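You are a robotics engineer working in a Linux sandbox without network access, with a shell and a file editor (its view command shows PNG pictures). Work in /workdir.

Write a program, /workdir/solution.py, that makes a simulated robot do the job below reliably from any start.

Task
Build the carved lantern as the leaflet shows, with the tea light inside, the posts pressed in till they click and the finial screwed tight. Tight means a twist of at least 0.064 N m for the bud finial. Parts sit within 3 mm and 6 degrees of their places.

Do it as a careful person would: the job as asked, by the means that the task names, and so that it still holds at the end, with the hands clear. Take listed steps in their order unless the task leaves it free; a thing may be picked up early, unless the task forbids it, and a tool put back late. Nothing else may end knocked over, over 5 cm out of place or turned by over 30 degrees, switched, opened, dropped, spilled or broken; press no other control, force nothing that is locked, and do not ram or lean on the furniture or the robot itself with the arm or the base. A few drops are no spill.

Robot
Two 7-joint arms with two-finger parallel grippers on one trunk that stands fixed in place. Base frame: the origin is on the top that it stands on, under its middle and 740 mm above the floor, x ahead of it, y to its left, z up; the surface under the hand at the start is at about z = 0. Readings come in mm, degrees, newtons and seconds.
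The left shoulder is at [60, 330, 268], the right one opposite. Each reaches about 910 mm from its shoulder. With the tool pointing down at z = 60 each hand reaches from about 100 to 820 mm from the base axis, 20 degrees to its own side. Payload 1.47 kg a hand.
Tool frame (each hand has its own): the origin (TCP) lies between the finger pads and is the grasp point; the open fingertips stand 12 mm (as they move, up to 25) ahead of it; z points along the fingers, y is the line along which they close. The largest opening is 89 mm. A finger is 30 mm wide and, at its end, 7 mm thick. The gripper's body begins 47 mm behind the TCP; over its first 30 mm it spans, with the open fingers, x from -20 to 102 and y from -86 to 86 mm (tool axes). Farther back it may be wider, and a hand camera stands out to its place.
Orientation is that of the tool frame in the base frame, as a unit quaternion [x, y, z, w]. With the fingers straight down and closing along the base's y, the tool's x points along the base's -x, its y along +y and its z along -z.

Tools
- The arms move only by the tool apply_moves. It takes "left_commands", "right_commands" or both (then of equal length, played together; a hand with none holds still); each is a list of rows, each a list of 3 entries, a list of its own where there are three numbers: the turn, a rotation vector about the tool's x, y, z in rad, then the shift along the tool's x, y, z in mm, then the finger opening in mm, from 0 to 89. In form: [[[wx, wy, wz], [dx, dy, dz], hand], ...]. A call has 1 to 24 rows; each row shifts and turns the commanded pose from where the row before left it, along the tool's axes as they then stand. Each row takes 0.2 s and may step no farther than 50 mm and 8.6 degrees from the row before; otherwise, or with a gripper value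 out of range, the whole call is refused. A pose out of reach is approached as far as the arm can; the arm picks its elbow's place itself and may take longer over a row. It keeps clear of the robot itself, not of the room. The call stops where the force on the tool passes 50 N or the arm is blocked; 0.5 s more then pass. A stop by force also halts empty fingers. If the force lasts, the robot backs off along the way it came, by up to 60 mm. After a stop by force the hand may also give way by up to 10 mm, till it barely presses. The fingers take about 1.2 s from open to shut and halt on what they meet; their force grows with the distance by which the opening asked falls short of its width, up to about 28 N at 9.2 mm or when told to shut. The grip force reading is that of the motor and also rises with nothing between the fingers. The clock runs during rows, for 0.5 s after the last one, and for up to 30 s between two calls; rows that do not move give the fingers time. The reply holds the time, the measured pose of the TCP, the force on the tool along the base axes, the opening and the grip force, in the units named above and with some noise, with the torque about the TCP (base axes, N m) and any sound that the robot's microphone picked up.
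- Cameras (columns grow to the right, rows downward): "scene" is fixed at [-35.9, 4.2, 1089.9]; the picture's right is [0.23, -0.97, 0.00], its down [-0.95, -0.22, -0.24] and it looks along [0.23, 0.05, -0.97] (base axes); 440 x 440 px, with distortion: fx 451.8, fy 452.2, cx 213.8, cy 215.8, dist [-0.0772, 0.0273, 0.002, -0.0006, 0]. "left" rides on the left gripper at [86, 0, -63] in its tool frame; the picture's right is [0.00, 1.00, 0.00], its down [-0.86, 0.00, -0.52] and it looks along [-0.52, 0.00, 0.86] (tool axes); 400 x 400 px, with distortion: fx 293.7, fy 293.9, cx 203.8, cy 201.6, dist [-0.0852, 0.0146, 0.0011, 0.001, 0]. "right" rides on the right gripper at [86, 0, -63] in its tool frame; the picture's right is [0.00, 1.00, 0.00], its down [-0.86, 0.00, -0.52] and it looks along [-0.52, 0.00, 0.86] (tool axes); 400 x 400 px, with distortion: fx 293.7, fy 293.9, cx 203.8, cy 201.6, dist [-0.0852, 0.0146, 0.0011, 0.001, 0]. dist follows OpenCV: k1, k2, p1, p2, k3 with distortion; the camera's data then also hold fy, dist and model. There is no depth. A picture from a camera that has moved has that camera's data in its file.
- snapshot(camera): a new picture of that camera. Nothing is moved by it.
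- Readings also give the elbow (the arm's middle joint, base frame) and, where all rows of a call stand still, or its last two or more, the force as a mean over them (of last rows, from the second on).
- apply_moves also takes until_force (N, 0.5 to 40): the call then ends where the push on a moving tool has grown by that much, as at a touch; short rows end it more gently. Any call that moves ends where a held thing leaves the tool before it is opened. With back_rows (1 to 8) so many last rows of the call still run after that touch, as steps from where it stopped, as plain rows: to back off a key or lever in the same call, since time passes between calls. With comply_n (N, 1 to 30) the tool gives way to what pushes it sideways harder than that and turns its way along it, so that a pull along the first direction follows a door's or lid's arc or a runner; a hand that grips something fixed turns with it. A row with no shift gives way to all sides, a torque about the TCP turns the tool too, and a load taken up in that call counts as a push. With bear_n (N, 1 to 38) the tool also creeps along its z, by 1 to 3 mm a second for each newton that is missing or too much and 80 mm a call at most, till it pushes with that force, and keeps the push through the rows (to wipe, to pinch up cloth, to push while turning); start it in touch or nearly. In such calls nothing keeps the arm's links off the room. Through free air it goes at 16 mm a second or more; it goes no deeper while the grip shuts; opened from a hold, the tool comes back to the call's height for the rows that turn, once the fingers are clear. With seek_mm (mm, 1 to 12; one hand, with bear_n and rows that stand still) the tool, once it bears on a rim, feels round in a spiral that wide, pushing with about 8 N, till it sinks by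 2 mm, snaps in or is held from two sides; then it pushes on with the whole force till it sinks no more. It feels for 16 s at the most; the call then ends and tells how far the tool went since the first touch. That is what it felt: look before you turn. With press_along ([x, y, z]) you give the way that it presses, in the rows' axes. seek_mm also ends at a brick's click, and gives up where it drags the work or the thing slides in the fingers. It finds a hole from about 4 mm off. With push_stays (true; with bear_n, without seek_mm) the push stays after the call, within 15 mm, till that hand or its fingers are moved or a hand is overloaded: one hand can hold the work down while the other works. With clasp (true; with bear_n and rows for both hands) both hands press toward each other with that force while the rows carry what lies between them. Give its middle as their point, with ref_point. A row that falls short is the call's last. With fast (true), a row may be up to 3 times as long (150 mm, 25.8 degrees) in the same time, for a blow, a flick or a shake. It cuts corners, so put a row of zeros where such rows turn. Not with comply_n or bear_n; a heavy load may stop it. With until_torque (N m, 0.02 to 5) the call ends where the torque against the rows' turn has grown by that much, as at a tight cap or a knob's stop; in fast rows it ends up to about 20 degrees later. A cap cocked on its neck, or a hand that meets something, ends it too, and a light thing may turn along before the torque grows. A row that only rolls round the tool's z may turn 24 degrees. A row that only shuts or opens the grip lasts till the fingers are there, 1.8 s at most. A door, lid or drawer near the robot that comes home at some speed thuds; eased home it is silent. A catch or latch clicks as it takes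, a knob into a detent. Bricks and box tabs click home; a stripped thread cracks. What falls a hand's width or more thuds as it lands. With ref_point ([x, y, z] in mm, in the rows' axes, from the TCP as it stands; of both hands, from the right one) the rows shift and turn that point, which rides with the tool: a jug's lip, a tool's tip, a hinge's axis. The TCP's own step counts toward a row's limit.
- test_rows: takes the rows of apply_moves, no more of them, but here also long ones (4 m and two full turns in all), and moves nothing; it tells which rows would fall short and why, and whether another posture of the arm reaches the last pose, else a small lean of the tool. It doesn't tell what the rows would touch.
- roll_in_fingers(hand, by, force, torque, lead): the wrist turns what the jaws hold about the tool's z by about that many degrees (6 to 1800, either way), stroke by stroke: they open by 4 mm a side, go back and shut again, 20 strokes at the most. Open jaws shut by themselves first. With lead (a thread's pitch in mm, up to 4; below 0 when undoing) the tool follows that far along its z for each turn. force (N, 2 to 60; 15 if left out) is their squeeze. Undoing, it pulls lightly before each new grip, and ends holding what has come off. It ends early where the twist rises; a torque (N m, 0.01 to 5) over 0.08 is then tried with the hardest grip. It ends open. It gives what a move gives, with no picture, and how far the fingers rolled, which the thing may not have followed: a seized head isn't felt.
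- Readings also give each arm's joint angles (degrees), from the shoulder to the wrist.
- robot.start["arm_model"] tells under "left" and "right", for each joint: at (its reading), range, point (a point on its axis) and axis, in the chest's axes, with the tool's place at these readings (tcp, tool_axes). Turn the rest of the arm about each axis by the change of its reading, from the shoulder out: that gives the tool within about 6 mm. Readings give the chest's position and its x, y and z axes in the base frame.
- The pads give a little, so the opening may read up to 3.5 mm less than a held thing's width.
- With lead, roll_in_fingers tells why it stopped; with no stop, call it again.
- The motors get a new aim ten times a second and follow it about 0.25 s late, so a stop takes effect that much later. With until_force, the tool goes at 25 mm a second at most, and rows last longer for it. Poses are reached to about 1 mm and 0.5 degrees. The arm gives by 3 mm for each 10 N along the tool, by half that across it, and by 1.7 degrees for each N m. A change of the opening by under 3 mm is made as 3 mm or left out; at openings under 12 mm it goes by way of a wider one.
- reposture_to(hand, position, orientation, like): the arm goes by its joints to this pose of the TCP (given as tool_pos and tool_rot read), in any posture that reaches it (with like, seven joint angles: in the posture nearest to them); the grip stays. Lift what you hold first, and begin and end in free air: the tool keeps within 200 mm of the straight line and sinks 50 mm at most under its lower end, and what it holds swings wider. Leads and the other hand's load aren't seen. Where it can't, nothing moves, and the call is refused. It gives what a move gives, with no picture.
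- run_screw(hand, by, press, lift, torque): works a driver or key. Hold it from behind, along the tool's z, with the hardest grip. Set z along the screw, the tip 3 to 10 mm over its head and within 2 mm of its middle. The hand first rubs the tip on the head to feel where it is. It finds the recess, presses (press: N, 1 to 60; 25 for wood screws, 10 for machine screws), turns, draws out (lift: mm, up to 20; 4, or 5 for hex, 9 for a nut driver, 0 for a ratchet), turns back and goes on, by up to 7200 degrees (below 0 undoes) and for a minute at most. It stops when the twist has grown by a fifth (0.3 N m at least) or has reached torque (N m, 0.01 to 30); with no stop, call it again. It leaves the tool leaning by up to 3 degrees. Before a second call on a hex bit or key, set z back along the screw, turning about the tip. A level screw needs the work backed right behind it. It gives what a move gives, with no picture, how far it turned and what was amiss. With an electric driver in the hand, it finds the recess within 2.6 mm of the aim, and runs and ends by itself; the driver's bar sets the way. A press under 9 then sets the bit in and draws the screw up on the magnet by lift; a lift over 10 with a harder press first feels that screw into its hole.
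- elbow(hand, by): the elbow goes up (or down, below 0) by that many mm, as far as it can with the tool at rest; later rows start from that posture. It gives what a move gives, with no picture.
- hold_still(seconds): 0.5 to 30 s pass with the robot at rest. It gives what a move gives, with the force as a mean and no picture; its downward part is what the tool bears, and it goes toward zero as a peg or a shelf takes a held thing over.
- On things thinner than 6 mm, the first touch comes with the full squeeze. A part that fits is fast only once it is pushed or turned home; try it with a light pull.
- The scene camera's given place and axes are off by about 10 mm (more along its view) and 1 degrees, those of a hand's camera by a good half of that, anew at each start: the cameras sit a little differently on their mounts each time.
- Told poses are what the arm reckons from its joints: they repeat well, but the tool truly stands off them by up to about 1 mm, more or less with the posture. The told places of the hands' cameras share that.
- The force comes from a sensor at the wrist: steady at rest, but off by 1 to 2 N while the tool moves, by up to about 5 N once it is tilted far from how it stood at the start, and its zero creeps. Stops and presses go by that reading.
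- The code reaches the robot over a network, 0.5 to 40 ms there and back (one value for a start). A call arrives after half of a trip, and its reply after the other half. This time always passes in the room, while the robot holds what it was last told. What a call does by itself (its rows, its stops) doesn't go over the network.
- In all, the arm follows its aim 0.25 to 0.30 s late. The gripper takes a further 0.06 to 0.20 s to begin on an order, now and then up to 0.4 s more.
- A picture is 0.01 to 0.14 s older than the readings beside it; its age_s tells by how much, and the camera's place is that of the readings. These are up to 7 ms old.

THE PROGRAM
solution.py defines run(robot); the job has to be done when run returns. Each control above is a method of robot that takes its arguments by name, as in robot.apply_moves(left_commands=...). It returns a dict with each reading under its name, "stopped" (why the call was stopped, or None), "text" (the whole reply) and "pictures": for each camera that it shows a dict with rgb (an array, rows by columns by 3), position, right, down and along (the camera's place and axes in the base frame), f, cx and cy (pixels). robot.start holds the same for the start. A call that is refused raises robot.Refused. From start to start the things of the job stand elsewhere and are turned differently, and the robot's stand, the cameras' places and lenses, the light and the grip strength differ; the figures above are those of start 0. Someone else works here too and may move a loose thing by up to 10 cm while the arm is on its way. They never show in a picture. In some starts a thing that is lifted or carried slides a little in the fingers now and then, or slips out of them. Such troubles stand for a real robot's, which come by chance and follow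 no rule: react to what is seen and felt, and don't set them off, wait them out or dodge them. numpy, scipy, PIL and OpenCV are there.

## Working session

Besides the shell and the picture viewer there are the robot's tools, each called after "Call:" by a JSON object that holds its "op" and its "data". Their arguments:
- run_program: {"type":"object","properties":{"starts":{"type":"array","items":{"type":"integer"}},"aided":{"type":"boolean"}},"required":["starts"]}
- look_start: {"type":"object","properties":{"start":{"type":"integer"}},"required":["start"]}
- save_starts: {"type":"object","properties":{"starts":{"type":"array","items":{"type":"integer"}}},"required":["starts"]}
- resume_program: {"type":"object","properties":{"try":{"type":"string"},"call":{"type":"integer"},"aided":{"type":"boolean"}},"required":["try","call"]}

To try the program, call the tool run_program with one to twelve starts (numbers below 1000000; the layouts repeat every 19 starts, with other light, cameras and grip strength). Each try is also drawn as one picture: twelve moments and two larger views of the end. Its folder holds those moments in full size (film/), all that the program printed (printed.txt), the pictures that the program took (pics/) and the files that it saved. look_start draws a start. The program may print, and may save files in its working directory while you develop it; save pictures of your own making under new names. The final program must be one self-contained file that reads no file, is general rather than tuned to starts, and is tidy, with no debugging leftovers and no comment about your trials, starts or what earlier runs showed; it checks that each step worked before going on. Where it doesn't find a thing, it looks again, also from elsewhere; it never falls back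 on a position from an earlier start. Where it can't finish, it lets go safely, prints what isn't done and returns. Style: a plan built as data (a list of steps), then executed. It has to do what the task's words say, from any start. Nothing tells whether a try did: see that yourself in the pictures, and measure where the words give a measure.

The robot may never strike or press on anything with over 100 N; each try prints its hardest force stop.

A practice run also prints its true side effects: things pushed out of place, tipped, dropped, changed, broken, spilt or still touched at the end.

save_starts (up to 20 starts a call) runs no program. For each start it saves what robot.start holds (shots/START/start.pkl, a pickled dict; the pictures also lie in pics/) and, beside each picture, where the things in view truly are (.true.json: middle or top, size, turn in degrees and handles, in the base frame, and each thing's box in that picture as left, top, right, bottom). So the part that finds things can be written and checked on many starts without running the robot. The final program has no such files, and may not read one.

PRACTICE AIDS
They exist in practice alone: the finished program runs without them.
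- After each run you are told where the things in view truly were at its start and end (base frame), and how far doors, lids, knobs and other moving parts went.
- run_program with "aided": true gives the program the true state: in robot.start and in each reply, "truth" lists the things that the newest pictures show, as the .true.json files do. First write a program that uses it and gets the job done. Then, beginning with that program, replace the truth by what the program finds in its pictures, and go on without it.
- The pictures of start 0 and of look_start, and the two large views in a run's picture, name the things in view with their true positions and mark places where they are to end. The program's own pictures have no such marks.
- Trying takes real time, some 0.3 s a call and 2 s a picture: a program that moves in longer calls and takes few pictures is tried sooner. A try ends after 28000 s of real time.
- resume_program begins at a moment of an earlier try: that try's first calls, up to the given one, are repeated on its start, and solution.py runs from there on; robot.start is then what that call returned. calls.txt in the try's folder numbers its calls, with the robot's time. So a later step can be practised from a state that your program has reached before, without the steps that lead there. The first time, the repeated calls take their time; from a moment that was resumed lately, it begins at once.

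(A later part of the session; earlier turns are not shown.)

Call:
{"op": "run_program", "data": {"starts": [5,7,12,14,17,3], "aided": true}}

```text
start 5: the program ran to its end; ended at 1285 s after 772 calls; force stops 0; side effects: none; picture: runs/040_start5/film.png
truly, at the start (base frame, mm): lantern base middle [228.0, -28.0, 13.0], turned 10.0 degrees; brass candle cup middle [453.0, -9.0, 9.0], turned 43.0 degrees; battery tea light middle [180.0, -179.0, 19.0], turned -76.0 degrees; pierced panel middle [281.0, -190.0, 57.0], turned -90.0 degrees; pierced panel middle [333.0, -190.0, 57.0], turned -90.0 degrees; pierced panel middle [385.0, -190.0, 57.0], turned -90.0 degrees; pierced panel middle [437.0, -190.0, 57.0], turned -90.0 degrees; top frame middle [221.0, -362.0, 7.0], turned -114.0 degrees; lantern roof middle [362.0, 250.0, 39.0], turned 63.0 degrees; grooved post middle [281.0, 110.0, 74.0], turned -90.0 degrees; grooved post middle [333.0, 110.0, 74.0], turned -90.0 degrees; grooved post middle [385.0, 110.0, 74.0], turned -90.0 degrees; grooved post middle [437.0, 110.0, 74.0], turned -90.0 degrees; bud finial middle [361.0, -66.0, 15.0], turned -17.0 degrees; carved lantern leaflet middle [614.0, -19.0, 133.0], turned -89.0 degrees; round petal middle [404.0, 438.0, 10.0], turned -89.0 degrees
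truly, at the end (base frame, mm): lantern base middle [228.0, -29.0, 13.0], turned 10.0 degrees; brass candle cup middle [228.0, -30.0, 29.0], turned 38.0 degrees; battery tea light middle [229.0, -30.0, 49.0], turned -66.0 degrees; pierced panel middle [255.0, -116.0, 27.0], turned -121.0 degrees; pierced panel middle [183.0, -37.0, 79.0], turned -80.0 degrees; pierced panel middle [385.0, -190.0, 57.0], turned -90.0 degrees; pierced panel middle [437.0, -190.0, 57.0], turned -90.0 degrees; top frame middle [221.0, -362.0, 7.0], turned -114.0 degrees; lantern roof middle [362.0, 250.0, 39.0], turned 63.0 degrees; grooved post middle [175.0, 8.0, 78.0], turned -170.0 degrees; grooved post middle [265.0, 24.0, 78.0], turned -80.0 degrees; grooved post middle [190.0, -82.0, 78.0], turned 10.0 degrees; grooved post middle [281.0, -67.0, 78.0], turned -170.0 degrees; bud finial middle [390.0, -481.0, 23.0], turned 45.0 degrees
  drop post at [356.  36. 293.]
! c289 s10 put the third post in : the post slipped out of the fingers
  loc post ([344.0, -17.0, 11.0], 90) true [([345.0, -16.0, 11.0], 90)] 4 pics
  drop panel at [ 333. -191.  279.]
! c473 s15 slide the first panel : the panel slipped out of the fingers
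  loc panel ([332.0, -262.0, 51.0], 74) true [([333.0, -262.0, 52.0], 106)] 22 pics
  drop panel at [281. -87. 279.]
! c655 s17 slide the second panel: the panel slipped out of the fingers
  loc panel ([254.0, -116.0, 27.0], 87) true [([255.0, -116.0, 27.0], 87), ([183.0, -37.0, 79.0], 180)] 4 pics
! c688 s17 slide the second panel: there is no way to carry the panel
! c727 s17 slide the second panel: there is no way to carry the panel
STOPPED c762 s17 slide the second panel: there is no way to carry the panel

start 7: the program ran to its end; ended at 1294 s after 736 calls; force stops 0; side effects: none; picture: runs/040_start7/film.png
truly, at the start (base frame, mm): lantern base middle [244.0, 18.0, 13.0], turned -91.0 degrees; brass candle cup middle [411.0, 61.0, 9.0], turned 94.0 degrees; battery tea light middle [433.0, -9.0, 19.0], turned 100.0 degrees; pierced panel middle [231.0, -140.0, 57.0], turned -90.0 degrees; pierced panel middle [283.0, -140.0, 57.0], turned -90.0 degrees; pierced panel middle [335.0, -140.0, 57.0], turned -90.0 degrees; pierced panel middle [387.0, -140.0, 57.0], turned -90.0 degrees; top frame middle [272.0, -317.0, 7.0], turned 17.0 degrees; lantern roof middle [278.0, 316.0, 39.0], turned 139.0 degrees; grooved post middle [231.0, 160.0, 74.0], turned -90.0 degrees; grooved post middle [283.0, 160.0, 74.0], turned -90.0 degrees; grooved post middle [335.0, 160.0, 74.0], turned -90.0 degrees; grooved post middle [387.0, 160.0, 74.0], turned -90.0 degrees; bud finial middle [434.0, 254.0, 15.0], turned -38.0 degrees; carved lantern leaflet middle [583.0, 20.0, 133.0], turned -90.0 degrees; round petal middle [419.0, 488.0, 10.0], turned 89.0 degrees
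truly, at the end (base frame, mm): lantern base middle [244.0, 18.0, 13.0], turned -91.0 degrees; brass candle cup middle [244.0, 18.0, 29.0], turned 73.0 degrees; battery tea light middle [244.0, 17.0, 49.0], turned 97.0 degrees; pierced panel middle [231.0, -140.0, 57.0], turned -90.0 degrees; pierced panel middle [283.0, -140.0, 57.0], turned -90.0 degrees; pierced panel middle [335.0, -140.0, 57.0], turned -90.0 degrees; pierced panel middle [387.0, -140.0, 57.0], turned -90.0 degrees; top frame middle [272.0, -317.0, 7.0], turned 17.0 degrees; lantern roof middle [278.0, 316.0, 39.0], turned 139.0 degrees; grooved post middle [231.0, 160.0, 74.0], turned -90.0 degrees; grooved post middle [283.0, 160.0, 74.0], turned -90.0 degrees; grooved post middle [197.0, -27.0, 78.0], turned 178.0 degrees; grooved post middle [474.0, -142.0, 11.0], turned 2.0 degrees; bud finial middle [510.0, -330.0, 23.0], turned -153.0 degrees; hip piece middle [-8.0, -772.0, 12.0], turned -96.0 degrees; upper tail piece middle [-13.0, -660.0, 12.0], turned -85.0 degrees
! c233 s3 get the finial ready: the finial slipped out of the fingers
  loc finial ([502.0, -239.0, 15.0], 90) true [([502.0, -238.0, 14.0], 90)] 8 pics
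  drop post at [272. 102. 290.]
! c325 s4 put the first post in : the post slipped out of the fingers
  loc post ([221.0, 97.0, 35.0], 84) true [([221.0, 97.0, 35.0], 84)] 4 pics
  loc post ([511.0, 391.0, 11.0], 90) true [([511.0, 390.0, 11.0], 90)] 4 pics
  drop post at [300.  69. 293.]
! c485 s7 put the second post in: the post slipped out of the fingers
  loc post ([229.0, 99.0, 29.0], 71) true [([232.0, 97.0, 31.0], 71)] 4 pics
  loc post ([178.0, -449.0, 11.0], 90) true [([180.0, -449.0, 11.0], 90)] 3 pics
  loc post ([239.0, -509.0, 11.0], 90) true [([239.0, -509.0, 11.0], 90)] 4 pics
! c646 s7 put the second post in: the post slipped out of the fingers
  loc post ([458.0, 568.0, 11.0], 90) true [([458.0, 567.0, 11.0], 90)] 4 pics
! c712 s7 put the second post in: the post slipped out of the fingers
  loc post ([474.0, -142.0, 11.0], 90) true [([474.0, -142.0, 11.0], 90)] 4 pics
STOPPED c728 s7 put the second post in: there is no way to carry the post

start 12: the program ran to its end; ended at 1499 s after 802 calls; force stops 0; side effects: ln post2 is still touched; picture: runs/040_start12/film.png
truly, at the start (base frame, mm): lantern base middle [248.0, 25.0, 13.0], turned -157.0 degrees; brass candle cup middle [374.0, 225.0, 9.0], turned 157.0 degrees; battery tea light middle [165.0, -151.0, 19.0], turned 159.0 degrees; pierced panel middle [231.0, -140.0, 57.0], turned -90.0 degrees; pierced panel middle [283.0, -140.0, 57.0], turned -90.0 degrees; pierced panel middle [335.0, -140.0, 57.0], turned -90.0 degrees; pierced panel middle [387.0, -140.0, 57.0], turned -90.0 degrees; top frame middle [429.0, -302.0, 7.0], turned 44.0 degrees; lantern roof middle [228.0, 353.0, 39.0], turned 179.0 degrees; grooved post middle [231.0, 160.0, 74.0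], turned -90.0 degrees; grooved post middle [283.0, 160.0, 74.0], turned -90.0 degrees; grooved post middle [335.0, 160.0, 74.0], turned -90.0 degrees; grooved post middle [387.0, 160.0, 74.0], turned -90.0 degrees; bud finial middle [447.0, 333.0, 15.0], turned 59.0 degrees; carved lantern leaflet middle [575.0, 47.0, 133.0], turned -92.0 degrees; round petal middle [419.0, 488.0, 10.0], turned 89.0 degrees
truly, at the end (base frame, mm): lantern base middle [248.0, 25.0, 13.0], turned -157.0 degrees; brass candle cup middle [248.0, 24.0, 29.0], turned 31.0 degrees; battery tea light middle [249.0, 23.0, 49.0], turned -118.0 degrees; pierced panel middle [231.0, -140.0, 57.0], turned -90.0 degrees; pierced panel middle [283.0, -140.0, 57.0], turned -90.0 degrees; pierced panel middle [335.0, -140.0, 57.0], turned -90.0 degrees; pierced panel middle [387.0, -140.0, 57.0], turned -90.0 degrees; top frame middle [429.0, -302.0, 7.0], turned 44.0 degrees; lantern roof middle [228.0, 353.0, 39.0], turned 179.0 degrees; grooved post middle [309.0, 1.0, 78.0], turned -67.0 degrees; grooved post middle [-318.0, -768.0, 297.0], turned -40.0 degrees; grooved post middle [272.0, 85.0, 78.0], turned -157.0 degrees; grooved post middle [224.0, -35.0, 78.0], turned -157.0 degrees; bud finial middle [510.0, 390.0, 23.0], turned 119.0 degrees; hip piece middle [-8.0, -772.0, 12.0], turned -96.0 degrees; upper tail piece middle [-13.0, -660.0, 12.0], turned -85.0 degrees
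  drop post at [308. 127. 290.]
! c219 s4 put the first post in : the post slipped out of the fingers
  loc post ([327.0, 147.0, 90.0], 0) true [([327.0, 147.0, 90.0], 0)] 4 pics
  drop post at [265. 129. 295.]
! c373 s13 put the fourth post in: the post slipped out of the fingers
  loc post ([249.0, 149.0, 33.0], 90) true [([250.0, 149.0, 33.0], 90)] 4 pics
  loc post ([241.0, -360.0, 11.0], 90) true [([241.0, -360.0, 11.0], 90)] 3 pics
  loc post ([241.0, -360.0, 11.0], 90) true [([241.0, -360.0, 11.0], 90)] 3 pics
! c482 s13 put the fourth post in: the post is not where it was
  loc post None true [([-318.0, -769.0, 297.0], 92)] 25 pics
  loc post None true [([-318.0, -769.0, 297.0], 92)] 18 pics
! c708 s13 put the fourth post in: the post is nowhere to be seen
  loc post None true [([-318.0, -768.0, 297.0], 92)] 18 pics
STOPPED c793 s13 put the fourth post in: the post is nowhere to be seen

start 14: the program ran to its end; ended at 729 s after 444 calls; force stops 0; side effects: none; picture: runs/040_start14/film.png
truly, at the start (base frame, mm): lantern base middle [290.0, -15.0, 13.0], turned -118.0 degrees; brass candle cup middle [432.0, 55.0, 9.0], turned 161.0 degrees; battery tea light middle [456.0, -40.0, 19.0], turned -98.0 degrees; pierced panel middle [281.0, -190.0, 57.0], turned -90.0 degrees; pierced panel middle [333.0, -190.0, 57.0], turned -90.0 degrees; pierced panel middle [385.0, -190.0, 57.0], turned -90.0 degrees; pierced panel middle [437.0, -190.0, 57.0], turned -90.0 degrees; top frame middle [455.0, -450.0, 7.0], turned -55.0 degrees; lantern roof middle [248.0, 263.0, 39.0], turned -141.0 degrees; grooved post middle [281.0, 110.0, 74.0], turned -90.0 degrees; grooved post middle [333.0, 110.0, 74.0], turned -90.0 degrees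; grooved post middle [385.0, 110.0, 74.0], turned -90.0 degrees; grooved post middle [437.0, 110.0, 74.0], turned -90.0 degrees; bud finial middle [444.0, 200.0, 15.0], turned 133.0 degrees; carved lantern leaflet middle [633.0, -30.0, 133.0], turned -90.0 degrees
truly, at the end (base frame, mm): lantern base middle [290.0, -15.0, 13.0], turned -118.0 degrees; brass candle cup middle [291.0, -15.0, 29.0], turned -104.0 degrees; battery tea light middle [290.0, -15.0, 49.0], turned -110.0 degrees; pierced panel middle [281.0, -190.0, 57.0], turned -90.0 degrees; pierced panel middle [333.0, -190.0, 57.0], turned -90.0 degrees; pierced panel middle [385.0, -190.0, 57.0], turned -90.0 degrees; pierced panel middle [437.0, -190.0, 57.0], turned -90.0 degrees; top frame middle [455.0, -450.0, 7.0], turned -55.0 degrees; lantern roof middle [248.0, 264.0, 39.0], turned -140.0 degrees; grooved post middle [228.0, -34.0, 78.0], turned -118.0 degrees; grooved post middle [287.0, 176.0, 11.0], turned -49.0 degrees; grooved post middle [385.0, 110.0, 74.0], turned -90.0 degrees; grooved post middle [437.0, 110.0, 74.0], turned -90.0 degrees; bud finial middle [510.0, 330.0, 23.0], turned 97.0 degrees
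  drop post at [276.  68. 290.]
! c222 s4 put the first post in : the post slipped out of the fingers
  loc post ([308.0, 154.0, 25.0], 77) true [([308.0, 154.0, 25.0], 77)] 4 pics
  drop post at [285.  58. 294.]
! c346 s7 put the second post in: the post slipped out of the fingers
  loc post ([288.0, 177.0, 11.0], 90) true [([287.0, 176.0, 11.0], 90)] 4 pics
! c362 s7 put the second post in: there is no way to carry the post
! c398 s7 put the second post in: there is no way to carry the post
STOPPED c434 s7 put the second post in: there is no way to carry the post

start 17: the program ran to its end; ended at 1073 s after 678 calls; force stops 0; side effects: none; picture: runs/040_start17/film.png
truly, at the start (base frame, mm): lantern base middle [206.0, 16.0, 13.0], turned 46.0 degrees; brass candle cup middle [410.0, -234.0, 9.0], turned 53.0 degrees; battery tea light middle [299.0, 218.0, 19.0], turned 6.0 degrees; pierced panel middle [231.0, -140.0, 57.0], turned -90.0 degrees; pierced panel middle [283.0, -140.0, 57.0], turned -90.0 degrees; pierced panel middle [335.0, -140.0, 57.0], turned -90.0 degrees; pierced panel middle [387.0, -140.0, 57.0], turned -90.0 degrees; top frame middle [315.0, -362.0, 7.0], turned -83.0 degrees; lantern roof middle [234.0, 344.0, 39.0], turned -75.0 degrees; grooved post middle [231.0, 160.0, 74.0], turned -90.0 degrees; grooved post middle [283.0, 160.0, 74.0], turned -90.0 degrees; grooved post middle [335.0, 160.0, 74.0], turned -90.0 degrees; grooved post middle [387.0, 160.0, 74.0], turned -90.0 degrees; bud finial middle [534.0, 276.0, 15.0], turned -104.0 degrees; carved lantern leaflet middle [580.0, -40.0, 133.0], turned -89.0 degrees; round petal middle [289.0, 488.0, 10.0], turned -81.0 degrees
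truly, at the end (base frame, mm): lantern base middle [206.0, 15.0, 13.0], turned 46.0 degrees; brass candle cup middle [207.0, 15.0, 29.0], turned 39.0 degrees; battery tea light middle [207.0, 15.0, 49.0], turned -68.0 degrees; pierced panel middle [231.0, -140.0, 57.0], turned -90.0 degrees; pierced panel middle [283.0, -140.0, 57.0], turned -90.0 degrees; pierced panel middle [321.0, -9.0, 17.0], turned 155.0 degrees; pierced panel middle [387.0, -140.0, 57.0], turned -90.0 degrees; top frame middle [315.0, -362.0, 7.0], turned -83.0 degrees; lantern roof middle [234.0, 344.0, 39.0], turned -75.0 degrees; grooved post middle [141.0, 14.0, 78.0], turned -134.0 degrees; grooved post middle [205.0, 81.0, 78.0], turned -134.0 degrees; grooved post middle [271.0, 17.0, 78.0], turned -134.0 degrees; grooved post middle [208.0, -50.0, 78.0], turned 136.0 degrees; bud finial middle [390.0, 390.0, 23.0], turned -44.0 degrees; hip piece middle [-8.0, -772.0, 12.0], turned -96.0 degrees; upper tail piece middle [-13.0, -660.0, 12.0], turned -85.0 degrees
  drop post at [261. 131. 294.]
! c278 s10 put the third post in : the post slipped out of the fingers
  loc post ([316.0, 221.0, 11.0], 90) true [([317.0, 222.0, 11.0], 90)] 4 pics
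  loc post ([509.0, 389.0, 11.0], 90) true [([510.0, 390.0, 11.0], 90)] 4 pics
  drop post at [197. 113. 293.]
! c429 s13 put the fourth post in: the post slipped out of the fingers
  loc post ([140.0, 196.0, 11.0], 90) true [([140.0, 197.0, 11.0], 90)] 3 pics
  drop panel at [296. -75. 279.]
! c575 s15 slide the first panel : the panel slipped out of the fingers
  loc panel ([321.0, -9.0, 16.0], 90) true [([321.0, -9.0, 17.0], 90)] 4 pics
! c593 s15 slide the first panel : there is no way to carry the panel
! c632 s15 slide the first panel : there is no way to carry the panel
STOPPED c668 s15 slide the first panel : there is no way to carry the panel

start 3: the program ran to its end; ended at 931 s after 581 calls; force stops 0; side effects: none; picture: runs/040_start3/film.png
truly, at the start (base frame, mm): lantern base middle [277.0, 125.0, 13.0], turned -109.0 degrees; brass candle cup middle [422.0, 120.0, 9.0], turned -28.0 degrees; battery tea light middle [494.0, 148.0, 19.0], turned 104.0 degrees; pierced panel middle [281.0, -40.0, 57.0], turned -90.0 degrees; pierced panel middle [333.0, -40.0, 57.0], turned -90.0 degrees; pierced panel middle [385.0, -40.0, 57.0], turned -90.0 degrees; pierced panel middle [437.0, -40.0, 57.0], turned -90.0 degrees; top frame middle [429.0, -179.0, 7.0], turned 19.0 degrees; lantern roof middle [296.0, 413.0, 39.0], turned -118.0 degrees; grooved post middle [281.0, 260.0, 74.0], turned -90.0 degrees; grooved post middle [333.0, 260.0, 74.0], turned -90.0 degrees; grooved post middle [385.0, 260.0, 74.0], turned -90.0 degrees; grooved post middle [437.0, 260.0, 74.0], turned -90.0 degrees; bud finial middle [442.0, 479.0, 15.0], turned -77.0 degrees; carved lantern leaflet middle [633.0, 120.0, 133.0], turned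 -90.0 degrees
truly, at the end (base frame, mm): lantern base middle [277.0, 125.0, 13.0], turned -109.0 degrees; brass candle cup middle [278.0, 125.0, 29.0], turned -62.0 degrees; battery tea light middle [277.0, 124.0, 49.0], turned -156.0 degrees; pierced panel middle [353.0, 30.0, 33.0], turned -68.0 degrees; pierced panel middle [339.0, -41.0, 57.0], turned -90.0 degrees; pierced panel middle [385.0, -40.0, 57.0], turned -90.0 degrees; pierced panel middle [437.0, -40.0, 57.0], turned -90.0 degrees; top frame middle [429.0, -179.0, 7.0], turned 19.0 degrees; lantern roof middle [296.0, 413.0, 39.0], turned -118.0 degrees; grooved post middle [249.0, 183.0, 78.0], turned -109.0 degrees; grooved post middle [306.0, 66.0, 78.0], turned -20.0 degrees; grooved post middle [219.0, 97.0, 78.0], turned -110.0 degrees; grooved post middle [336.0, 153.0, 78.0], turned 161.0 degrees; bud finial middle [510.0, 390.0, 23.0], turned 134.0 degrees
  drop post at [373. 222. 290.]
! c220 s4 put the first post in : the post slipped out of the fingers
  loc post ([384.0, 260.0, 73.0], 0) true [] 4 pics
  drop post at [333. 260. 255.]
! c280 s7 put the second post in: the post slipped out of the fingers
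  loc post ([322.0, 199.0, 11.0], 90) true [([322.0, 199.0, 11.0], 90)] 4 pics
  drop panel at [275.  28. 279.]
! c469 s15 slide the first panel : the panel slipped out of the fingers
  loc panel ([353.0, 30.0, 34.0], 89) true [([353.0, 30.0, 33.0], 90), ([339.0, -41.0, 57.0], 7)] 4 pics
! c499 s15 slide the first panel : there is no way to carry the panel
! c535 s15 slide the first panel : there is no way to carry the panel
STOPPED c571 s15 slide the first panel : there is no way to carry the panel
```

```bash
cd /workdir; ls; ls src bak dev; wc -l src/*; tail -5 /tmp/pn.txt; head -c 600 solution.py
```

```text
bak
dev
out
pics
runs
shots
solution.py
src
start0
bak:
solution_034.py
src_0030
src_0213
src_0228
src_034
src_0438
src_0442
src_0735
src_0845
src_1618
src_1700
src_1830
src_1850
src_2020
src_2130
src_2225

dev:
a1.py
a2.py
a3.py
a4.py
a5.py
a6.py
a7.py
ba0.py
build.py
c1.py
chk.py
corr0.npy
cov.py
cov2.py
dv.py
e2.py
ed.py
ends.py
f1.py
f2.py
fin.py
full.py
g1.py
g2.py
h1.py
ik.py
inside.py
j1.py
k1.py
k10.py
k2.py
k3.py
k4.py
k5.py
k6.py
k7.py
k8.py
k9.py
lay.py
lg.sh
lib0.py
lib1.py
ls.py
lv.py
m1.py
m2.py
m3.py
mk.py
mont.py
overview.py
p2.py
p3.py
p4.py
p5.py
pn.py
pn2.py
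pp.py
pv.py
rec.py
shapefit.py
sim.py
sim.sh
st.py
t1.py
t2.py
t3.py
t4.py
t5.py
t6.py
t7.py
v0.py
x1.py
x10.py
x11.py
x2.py
x3.py
x4.py
x5.py
x6.py
x7.py
x8.py
x9.py

src:
a_head.py
b_shapes.py
c_view.py
d_hand.py
e_find.py
f_calib.py
g_bench.py
h_job.py
i_job.py
   121 src/a_head.py
   189 src/b_shapes.py
   199 src/c_view.py
   333 src/d_hand.py
   275 src/e_find.py
    64 src/f_calib.py
   196 src/g_bench.py
   407 src/h_job.py
   327 src/i_job.py
  2111 total
   411 32 98 s13 0 true [-0.  -0.5 -8.5] err [ 0.  -0.5  0.2  2.3  2.8]
post 192 mean [-0.07 -0.03 -0.25  0.25  0.75] std [0.62 0.4  0.41 0.21 0.43] 0.55s
"""Build the carved lantern: cup, tea light, posts, panels, top frame, roof and finial.

Lengths are in mm, angles in degrees, forces in N. A pose is a 4 x 4 matrix.
"""
import contextlib
import functools
import itertools
import math
from collections import defaultdict, namedtuple

import cv2
import numpy as np
from scipy.optimize import least_squares
from scipy.spatial import ConvexHull
from scipy.spatial.transform import Rotation


class Failed(Exception):
    """A step did not work."""


class NoWay(Failed):
    """Neither hand has the room or the reach for something."""


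class Short(Faile
```

```bash
cd /workdir; cat src/h_job.py
```

```text
# ---------------------------------------------------------------- handling the parts

# pose: the tool in the thing's frame; opening: of the fingers before they shut; width: of what they then hold;
# back: how far behind the grip the hand pauses for a look; leeway: by how much the width may differ;
# lean: how the thing is tipped when it is stood on its foot, to rock upright as the fingers open.
Grip = namedtuple("Grip", "pose opening width back leeway lean", defaults=[4.0, np.eye(4)])

# How a part goes into a seat. entry: how far above its seat it can first meet a rim; inside: the height under
# which it is past that rim; forces: with which it is lowered home, one after the other; standoff: how far the hand
# stands back to look past the part.
Entry = namedtuple("Entry", "entry inside forces standoff")

# grips: by which a part is put into one of the seats on its support; spare: further grips, for turning it over;
# under: grips from which it is passed to the other hand; rough: grips in which it may turn, good only for getting it out of a cramped place.
Fitting = namedtuple("Fitting", "grips seats entry spare under rough", defaults=[[], [], []])

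# A hand takes the thing from the pose start by the grip, and puts it at the pose goal.
Carry = namedtuple("Carry", "hand thing grip start goal final")

# Sideways offsets with which a part is offered to its place, one for each attempt.
OFFERS = ((0, 0), (0, 0), (0.8, 0), (0, 0.8), (-0.8, 0), (0, -0.8), (1.5, 1.5), (-1.5, -1.5), (1.5, -1.5), (-1.5, 1.5))
SLIDE_ROOM = 42.0       # kept free under a held part between two looks, as it may slide down in the fingers
SEATED = 2.2            # a part stands no higher than this above its seat
RACKING = Entry(18, 10, (4,), 0)
DETOUR = 6.0            # the cost of setting a part down on its way
AWKWARD = 30.0          # a cost at which it is worth looking for such a detour
PASSING = (400, 0, 360) # where one hand passes a part to the other
FINISHED = joined(block((-62, 62), (-62, 62), (0, 148)), moved(ROOF, at(z=140.5)))      # the lantern's bulk


def leaning(place, grip):
    """How a thing is tipped when it is set down at that place by that grip."""
    return grip.lean if lean_of(place) < 45 else np.eye(4)


class Handling(Bench):
    """Reaching for things, taking them and putting them somewhere."""

    # ------------------------------------------------------------ room and reach

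    def room(self, points, solids, limit=25.0):
        """The least distance, up to the limit, from the points to the solids, the robot's stand and the scenery."""
        return clearance(points, solids + FIXTURES + self.scenery, limit)

    def strain(self, hand, tool, opening):
        """How awkward it is for the arm to come down to this pose of the tool; infinite where it can't."""
        if tool[2, 2] > -0.45 or (hand_points(round(opening)) @ tool[2, :3]).min() + tool[2, 3] < 0.8:
            return math.inf
        if not hand.can_hold(tool):
            return math.inf
        posture, across = hand.posture(tool), max(-hand.sign * tool[1, 3] - 120, 0)
        tried = sum(norm(coords(inv(tool) @ other) / (10, 10, 10, 25, 25, 25)) < 1 for other in self.tried[hand.side])
        return ((posture.joints[6] / 120) ** 4 + (posture.joints[4] / 60) ** 2 + (posture.span / 450) ** 4
                + (FOLDED / posture.span) ** 4 + (max(25 - hand.elbow_room(tool), 0) / 8) ** 2
                + lean_of(tool @ DOWN) / 8 * (1 + across / 120) + 3 * tried)

    def squeeze(self, hand, tool, opening, solids):
        """How tight it is for the hand to come down to this pose; infinite where it would touch something."""
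        points, arm = carry(tool, hand_points(round(opening))), hand.arm(tool)
        arm_room = min(self.room(arm, solids, 60.0), arm[:, 2].min())
        if arm_room < 8:
            return math.inf
        shifts = (0, 0, 0), (0, 0, 30), (0, 0, 90), -55 * tool[:3, 2]
        room = self.room(np.vstack([points + shift for shift in shifts]), solids, 20.0)
        return ((20 - room) / 8) ** 2 + ((60 - arm_room) / 15) ** 2 if room > 3 else math.inf

    def approach(self, hand, thing, place, hold, opening, solids, standoff=0.0):
        """The least cost of having the thing at that place and the tool at hold in its frame; and its pose for that."""
        least, best = math.inf, None
        options = [(self.strain(hand, frame @ hold, opening), frame) for frame in thing.alike(place)]
        for cost, frame in sorted(options, key=lambda option: option[0]):
            if cost < least:
                cost += self.squeeze(hand, frame @ hold, opening, solids)
                cost += norm(off_columns(thing.shape, frame @ hold @ at(-standoff) @ inv(hold))) / 10
            if cost < least:
                least, best = cost, frame
        return least, best

    # ------------------------------------------------------------ planning a carry

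    def stops(self, thing, rests):
        """Poses at which the thing can be set down in these rests, on open spots of the table."""
        solids, chosen, start = self.solids(thing), [], (self.busy.aim if thing.pose is None else thing.pose)[:2, 3]

        def openness(spot):
            room = self.room(np.array([(*spot, z) for z in (5.0, 60.0, 120.0)]), solids, 110.0)
            return room + min(norm(spot - self.base.pose[:2, 3]) - 240, 0) - 0.1 * norm(spot - start)

        for spot in sorted(self.spots, key=openness, reverse=True):
            if len(chosen) < 10 and all(norm(spot - other) > 100 for other in chosen):
                chosen.append(spot)
        places = [at(*spot, 0, yaw) @ rest for spot in chosen for rest in rests
                  for yaw in range(0, max(thing.period(rest), 1), 30)]
        return [place for place in places if self.room(carry(place, thing.shape.edges[:, :3]), solids) > 20]

    def crowding(self, thing, place):
        """How much the thing, put there, would be in the way of picking up the others."""
        return sum((110 / max(30.0, norm(other.pose[:2, 3] - place[:2, 3]))) ** 4 for other in self.things
                   if other is not thing and other.pose is not None and other not in self.racks and not other.racked)

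    def plan(self, things, fitting, goals):
        """The first carry of the easiest way to bring one of the things, all of a kind, to one of the goals.

        Where no single carry does that well, the thing is set down on the way, up to three times.
        """
        ways = [(hand, grip) for hand in self.hands for grip in fitting.grips + fitting.spare]

        def table(places, cell):
            """For each place and each way, the cost and the thing's pose."""
            cells = [cell(place, hand, grip) for place in places for hand, grip in ways]
            return np.reshape([cost for cost, _ in cells], (-1, len(ways))), [frame for _, frame in cells]

        def pick(thing, hand, grip):
            if thing is self.busy.load:
                return (0 if hand is self.busy and grip is hand.hold else math.inf), None
            cost, frame = self.approach(hand, thing, thing.pose, grip.pose, grip.opening, self.solids(thing))
            return cost + 0.5 * (hand is not self.busy), frame

        def seat(place, hand, grip):
            if not any(grip is other for other in fitting.grips):
                return math.inf, None
            return self.approach(hand, thing, place, grip.pose, grip.width + 16, solids, fitting.entry.standoff)

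        def stop(place, hand, grip):
            return self.approach(hand, thing, place, leaning(place, grip) @ grip.pose, grip.opening, solids + finished)

        things = [self.busy.load] if self.busy.load else things
        picks, starts = table(things, pick)
        thing = things[picks.min(axis=1).argmin()]
        solids, finished = self.solids(thing), moved(FINISHED, self.base.pose).solids
        ends, frames = table(goals, seat)
        upright = [rest for rest in thing.rests if lean_of(rest) < 45]
        for rests, rounds in (upright, 1), (thing.rests, 3):
            if (picks.min(axis=0) + ends.min(axis=0)).min() > AWKWARD and picks.min() < math.inf:
                places = self.stops(thing, rests) + self.free_slots(thing)
                costs, poses = table(places, stop)
                extra = DETOUR + np.array([self.crowding(thing, place) for place in places])
                for _ in range(rounds):
                    onward = extra + (costs + ends.min(axis=0)).min(axis=1)
                    ends, frames = np.vstack([ends, costs + onward[:, None]]), frames + poses
        totals = picks.min(axis=0) + ends.min(axis=0)
        if totals.min() == math.inf:
            raise NoWay(f"there is no way to carry the {thing.name}")
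        way = totals.argmin()
        first, last = picks[:, way].argmin(), ends[:, way].argmin()
        hand, grip = ways[way]
        print("plan", thing.name, hand.side, totals.min().round(2), "load" if self.busy.load else hand.posture(starts[first * len(ways) + way] @ grip.pose).joints.round(), hand.posture(frames[last * len(ways) + way] @ leaning(frames[last * len(ways) + way], grip) @ grip.pose).joints.round())  # dev
        return Carry(hand, things[first], grip, starts[first * len(ways) + way], frames[last * len(ways) + way],
                     last < len(goals))

    def plan_aside(self, thing, grips):
        """The easiest carry that takes the thing, by one of the grips, to where it can be set down."""
        def cost(grip):
            solids = self.solids(thing)
            costs = [self.approach(hand, thing, thing.pose, grip.pose, grip.opening, solids)[0] for hand in self.hands]
            return min(costs) + 3 * grip.leeway

        places = self.stops(thing, thing.rests)
        if self.busy.load:
            grips, places = [self.busy.hold], places + self.free_slots(thing)
        else:
            grips = sorted(grips, key=cost)[:4]
        return self.plan([thing], Fitting(grips, [], RACKING), places)._replace(final=False)

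    def travel(self, hand, goal):
        """Take the hand to the goal, over everything that is on the table."""
        solids = self.solids()
        tallest = max(carry(t.pose, t.shape.edges[:, :3])[:, 2].max() for t in self.things if t.pose is not None)
        hang = max(tool[2, 3] - points(tool)[:, 2].min()
                   for tool in (hand.aim, goal) for points in (hand.outline, hand.arm))
        for height in tallest + hang + (SLIDE_ROOM if hand.load else 25) + np.array([0, 45, 105]):
            poses = [tool for tool in hand.across(goal, height) if tool[2, 3] > height - 1]
            if all(self.room(points(tool), solids) > 10 for tool in poses for points in (hand.outline, hand.arm)):
                break
        hand.go(goal, height, exactly=self.room(hand.arm(goal), solids, 80.0) < 80)

    # ------------------------------------------------------------ looking

    def cover(self, hand, view, *but):
        """The solids that may hide something in the view."""
        load = moved(hand.load.shape, view.tool @ hand.held).solids if hand.load else []
        return self.solids(*but) + load

    def sight(self, hand, view, things, reach):
        """Fit things that stand together to the view and correct their poses. Returns how far off they were."""
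        lead = things[0]
        spot = at(*carry(lead.pose, lead.shape.edges[:, :3]).mean(axis=0)[:2])
        shape = joined(*[moved(thing.shape, inv(spot) @ thing.pose) for thing in things])
        turns = lead.symmetry or lean_of(lead.pose) > 30
        grid = (steps(reach, 1.5), steps(reach, 1.5), 0, 0, 0, steps(reach, 1.5) if turns else 0)
        print("sight", lead.name, end="")  # dev
        fit = follow([view], shape, spot, (0.8, 0.8, 0.3, 0, 0, 0.5 * bool(turns)), grid,
                     self.cover(hand, view, *things))
        if fit.score < 0.33 and not lead.racked:
            raise Moved(lead)
        if fit.count < 15 or lead.racked and fit.score < 0.6:       # a part may lean in its rack
            return 0.0
        for thing in things:
            thing.pose = fit.pose @ inv(spot) @ thing.pose
        return norm(fit.pose[:2, 3] - spot[:2, 3]) + 0.3 * abs(yaw_of(fit.pose))

    def sight_load(self, hand, view):
        """Fit the held thing to the view: it may have slid and tipped between the fingers. Returns how far it slid."""
        shape, turns = moved(hand.load.shape, hand.held), bool(hand.load.symmetry)
        slack = np.array([0.5, 0.3, 0.4, 0.2 * turns, 0.3 * turns, 0.3 * turns])
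        overlap = fingertip(hand.width) - shape.edges[:, 2].min()
        best = refine([view], shape, view.tool, slack)
        print("load", coords(inv(view.tool) @ best.pose), round(best.score, 2), best.count)  # dev
        for tips, slide in itertools.product(range(1 + turns), np.arange(0, min(overlap, SLIDE_ROOM + 10), 13)):
            start = view.tool @ pose(slide * unit(view.tool[2, :3] * (-1, 0, -1)))
            start = search([view], shape, start, (steps(5, 1), 0, steps(8, 1), 0, steps(18 * tips, 1.5), 0))
            fit = refine([view], shape, start, np.maximum(slack, (3, 0, 3, 0, 3 * tips, 0)))
            if better(fit, best, 0.1 * tips):
                best = fit
                print("   slide", slide, coords(inv(view.tool) @ fit.pose), round(fit.score, 2), fit.count)  # dev
        change = inv(view.tool) @ best.pose
        hand.held = change @ hand.held
        return norm(change[:3, 3])

    def rise(self, hand, thing):
        """How far above its pose the thing shows; infinite if it doesn't show there."""
        view = hand.look()
        print("rise", thing.name, end="")  # dev
        fit = follow([view], thing.shape, thing.pose, (0.6, 0.6, 1, 0, 0, 0.5 * bool(thing.symmetry)),
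                     (0, 0, np.arange(-2.0, SLIDE_ROOM), 0, 0, 0), self.cover(hand, view, thing))
        return fit.pose[2, 3] - thing.pose[2, 3] if fit.score > 0.33 else math.inf

    # ------------------------------------------------------------ taking and placing

    def take(self, hand, thing, grip):
        """Pick the thing up."""
        hand.opening, reach = grip.opening, 1.5 if thing.racked else 6
        self.tried[hand.side].append(thing.pose @ grip.pose)
        self.travel(hand, thing.pose @ grip.pose @ at(z=-grip.back))
        if self.sight(hand, hand.look(), [thing], reach) > 6:
            raise Moved(thing)
        goal = thing.pose @ grip.pose
        hand.line(goal @ at(z=8 - grip.back))
        try:
            if hand.ease(goal, 5, 8) or self.sight(hand, hand.look(), [thing], reach) > 3:
                raise Moved(thing)
            hand.grip(0)
            if abs(hand.width - grip.width) > grip.leeway:
                hand.grip(grip.opening)
                raise Moved(thing)
        except Moved:
            hand.line(goal @ at(z=-grip.back))
            raise
        x, _, z, _, pitch, _ = coords(inv(hand.tool) @ thing.pose @ grip.pose)      # the pads take up the rest
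        if not thing.racked:
            self.spots.append(carry(thing.pose, thing.shape.edges[:, :3]).mean(axis=0)[:2])
        hand.load, hand.hold, hand.held = thing, grip, pose((x, 0, z), (0, pitch, 0)) @ inv(grip.pose)
        thing.pose, thing.racked = None, False
        hand.heard = ""
        free = hand.feasible(hand.lifted(5))
        hand.move(hand.straight(free, 8) + hand.straight(at(z=20) @ free, 8, free))

    def offer(self, hand, support, seat, way):
        """Lower the held part into its seat on the support, the first of some things that stand together.

        Returns the height above the seat at which it stopped.
        """
        def tool_for(height, offset=(0, 0), standoff=0.0):
            tool = support[0].pose @ seat @ at(*offset, height) @ inv(hand.held)
            return hand.feasible(tool @ at(-standoff)) if standoff else tool

        def height():
            print("  at", coords(inv(support[0].pose @ seat) @ hand.tool @ hand.held))  # dev
            return (inv(support[0].pose @ seat) @ hand.tool @ hand.held)[2, 3]

        def look(reach):
            view = hand.look()
            self.sight_load(hand, view)
            self.sight(hand, view, support, reach)

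        clear = way.entry + (25 if way.standoff else SLIDE_ROOM)
        self.tried[hand.side].append(tool_for(0))
        self.travel(hand, tool_for(clear, standoff=way.standoff))
        look(9)
        for number, offset in enumerate(OFFERS):
            if not way.standoff:
                hand.ease(tool_for(way.entry + 7), 4)
                look(3)
            elif number:
                hand.line(tool_for(clear), 12)
                hand.line(tool_for(clear, standoff=way.standoff), 25)
                look(3)
            hand.line(tool_for(clear if way.standoff else way.entry + 7, offset), 12)
            print("offer", offset)  # dev
            if not hand.ease(tool_for(way.entry + 2, offset), 4):
                if not hand.ease(tool_for(way.inside - 3, offset), 3, 1.0):
                    break
            if self.sight_load(hand, hand.look()) < 2:
                if height() > way.inside:
                    hand.bear(5)
                if height() > way.inside:
                    hand.bear(5, seek_mm=2)
            if height() < way.inside:
                break
            hand.line(hand.lifted(6))
        else:
            raise Failed(f"the {hand.load.name} does not go into its place")
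        for force in way.forces:
            hand.lower(max(height(), 0) + 25, force, 3.0)
            if height() < SEATED:
                break
        return height()

    def let_go(self, hand, opening):
        hand.load.pose, hand.load = hand.tool @ hand.held, None
        hand.grip(opening)

    def set_down(self, hand, goal):
        """Set the held thing down, in its rack or on the table, and see that it stays there."""
        thing, rack, lean = hand.load, hand.load.rack, leaning(goal, hand.hold)
        racking = bool(rack) and lean_of(goal) < 45

        def tool_for(height):
            return at(z=height) @ goal @ lean @ inv(hand.held)

        if racking:
            self.offer(hand, [rack], inv(rack.pose) @ goal, RACKING)
        else:
            self.tried[hand.side].append(tool_for(0))
            self.travel(hand, tool_for(SLIDE_ROOM))
            self.sight_load(hand, hand.look())
            if not hand.ease(tool_for(4), 4):
                hand.lower(20, 2, 1.0)
        print("set down", coords(inv(goal) @ hand.tool @ hand.held @ inv(lean)))  # dev
        if hand.tool[2, 3] > tool_for(25)[2, 3]:
            hand.line(hand.lifted(SLIDE_ROOM), 15)
            raise Failed(f"something is in the way of setting the {thing.name} down")
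        self.let_go(hand, hand.hold.opening)
        thing.pose = goal if racking else placed(goal, (*(thing.pose @ inv(lean))[:2, 3], goal[2, 3]))
        thing.racked = racking
        hand.line(hand.aim @ at(z=-hand.hold.back), 10)
        self.sight(hand, hand.look(), [thing], 1.5 if racking else 6)

    def turn_over(self, thing, fitting):
        """Take a thing whose top is out of reach in another way, and pass it to the other hand."""
        if not self.busy.load:
            solids = self.solids(thing)
            options = [(*self.approach(hand, thing, thing.pose @ end, grip.pose, grip.opening, solids), hand, grip)
                       for end in thing.ends for hand in self.hands for grip in fitting.under]
            cost, start, hand, grip = min(options, key=lambda option: option[0])
            if cost == math.inf:
                raise NoWay(f"there is no way to take the {thing.name}")
            self.use(hand)
            thing.pose = start
            self.take(hand, thing, grip)
        giver, taker, grip = self.busy, self.other(self.busy), fitting.grips[0]
        level = pose(PASSING, (90 * giver.sign, 0, 0))
        goals = [frame @ inv(giver.held) for frame in thing.alike(level) + thing.alike(level @ at(yaw=90))]
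        giver.go(min(goals, key=giver.bent), HIGH + giver.hang, exactly=True)
        self.sight_load(giver, giver.look())
        fingers = moved(finger_shape(giver.width), giver.tool).solids
        goals = [frame @ grip.pose for frame in thing.alike(giver.tool @ giver.held)]
        goal = min(goals, key=lambda tool: taker.bent(tool)
                   - 30 * clearance(carry(tool, hand_points(grip.opening)), fingers, 8.0))
        taker.opening = grip.opening
        taker.go(goal @ at(z=-110), HIGH)
        taker.line(goal @ at(z=-35))
        taker.ease(goal, 4)
        taker.grip(0)
        if abs(taker.width - grip.width) > grip.leeway:
            taker.grip(grip.opening)
            taker.line(goal @ at(z=-110))
            raise Blocked(f"the {taker.side} hand did not get hold of the {thing.name}")
        taker.load, taker.hold, taker.held = thing, grip, inv(taker.tool) @ goal @ inv(grip.pose)
        giver.load, self.busy = None, taker
        giver.grip(giver.hold.opening)
        giver.line(giver.aim @ at(z=-80))
        self.park(giver)
        taker.go(tool_at(PASSING, taker.outward(PASSING)), HIGH + taker.hang)

    def fetch(self, parts, fitting, goals, ready_only=False):
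        """Take one of the parts in a grip that fits one of the goals. Returns that last carry, still to be done."""
        for _ in range(5):
            for part in parts:
                if part.pose is None and part is not self.busy.load:
                    self.locate(part)
            try:
                move = self.plan(parts, fitting, goals)
            except NoWay:
                load = self.busy.load
                if (any(self.busy.hold is grip for grip in fitting.under) if load
                        else fitting.under and (lean_of(parts[0].pose) > 90 or parts[0].rack)):
                    with contextlib.suppress(NoWay):
                        self.turn_over(load or parts[0], fitting)
                        continue
                if not (fitting.rough or load):
                    raise
                move = self.plan_aside(load or parts[0], fitting.rough)
            if move.final and ready_only:
                return move
            self.use(move.hand)
            if move.hand.load is None:
                move.thing.pose = move.start
                self.take(move.hand, move.thing, move.grip)
            if move.final:
                return move
            self.set_down(move.hand, move.goal)
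            if fitting.under and not move.thing.racked:     # seen edge-on, it may have been taken the wrong way up
                self.locate(move.thing, move.goal[:2, 3])
        raise NoWay(f"the {parts[0].name} does not come to lie well")
```

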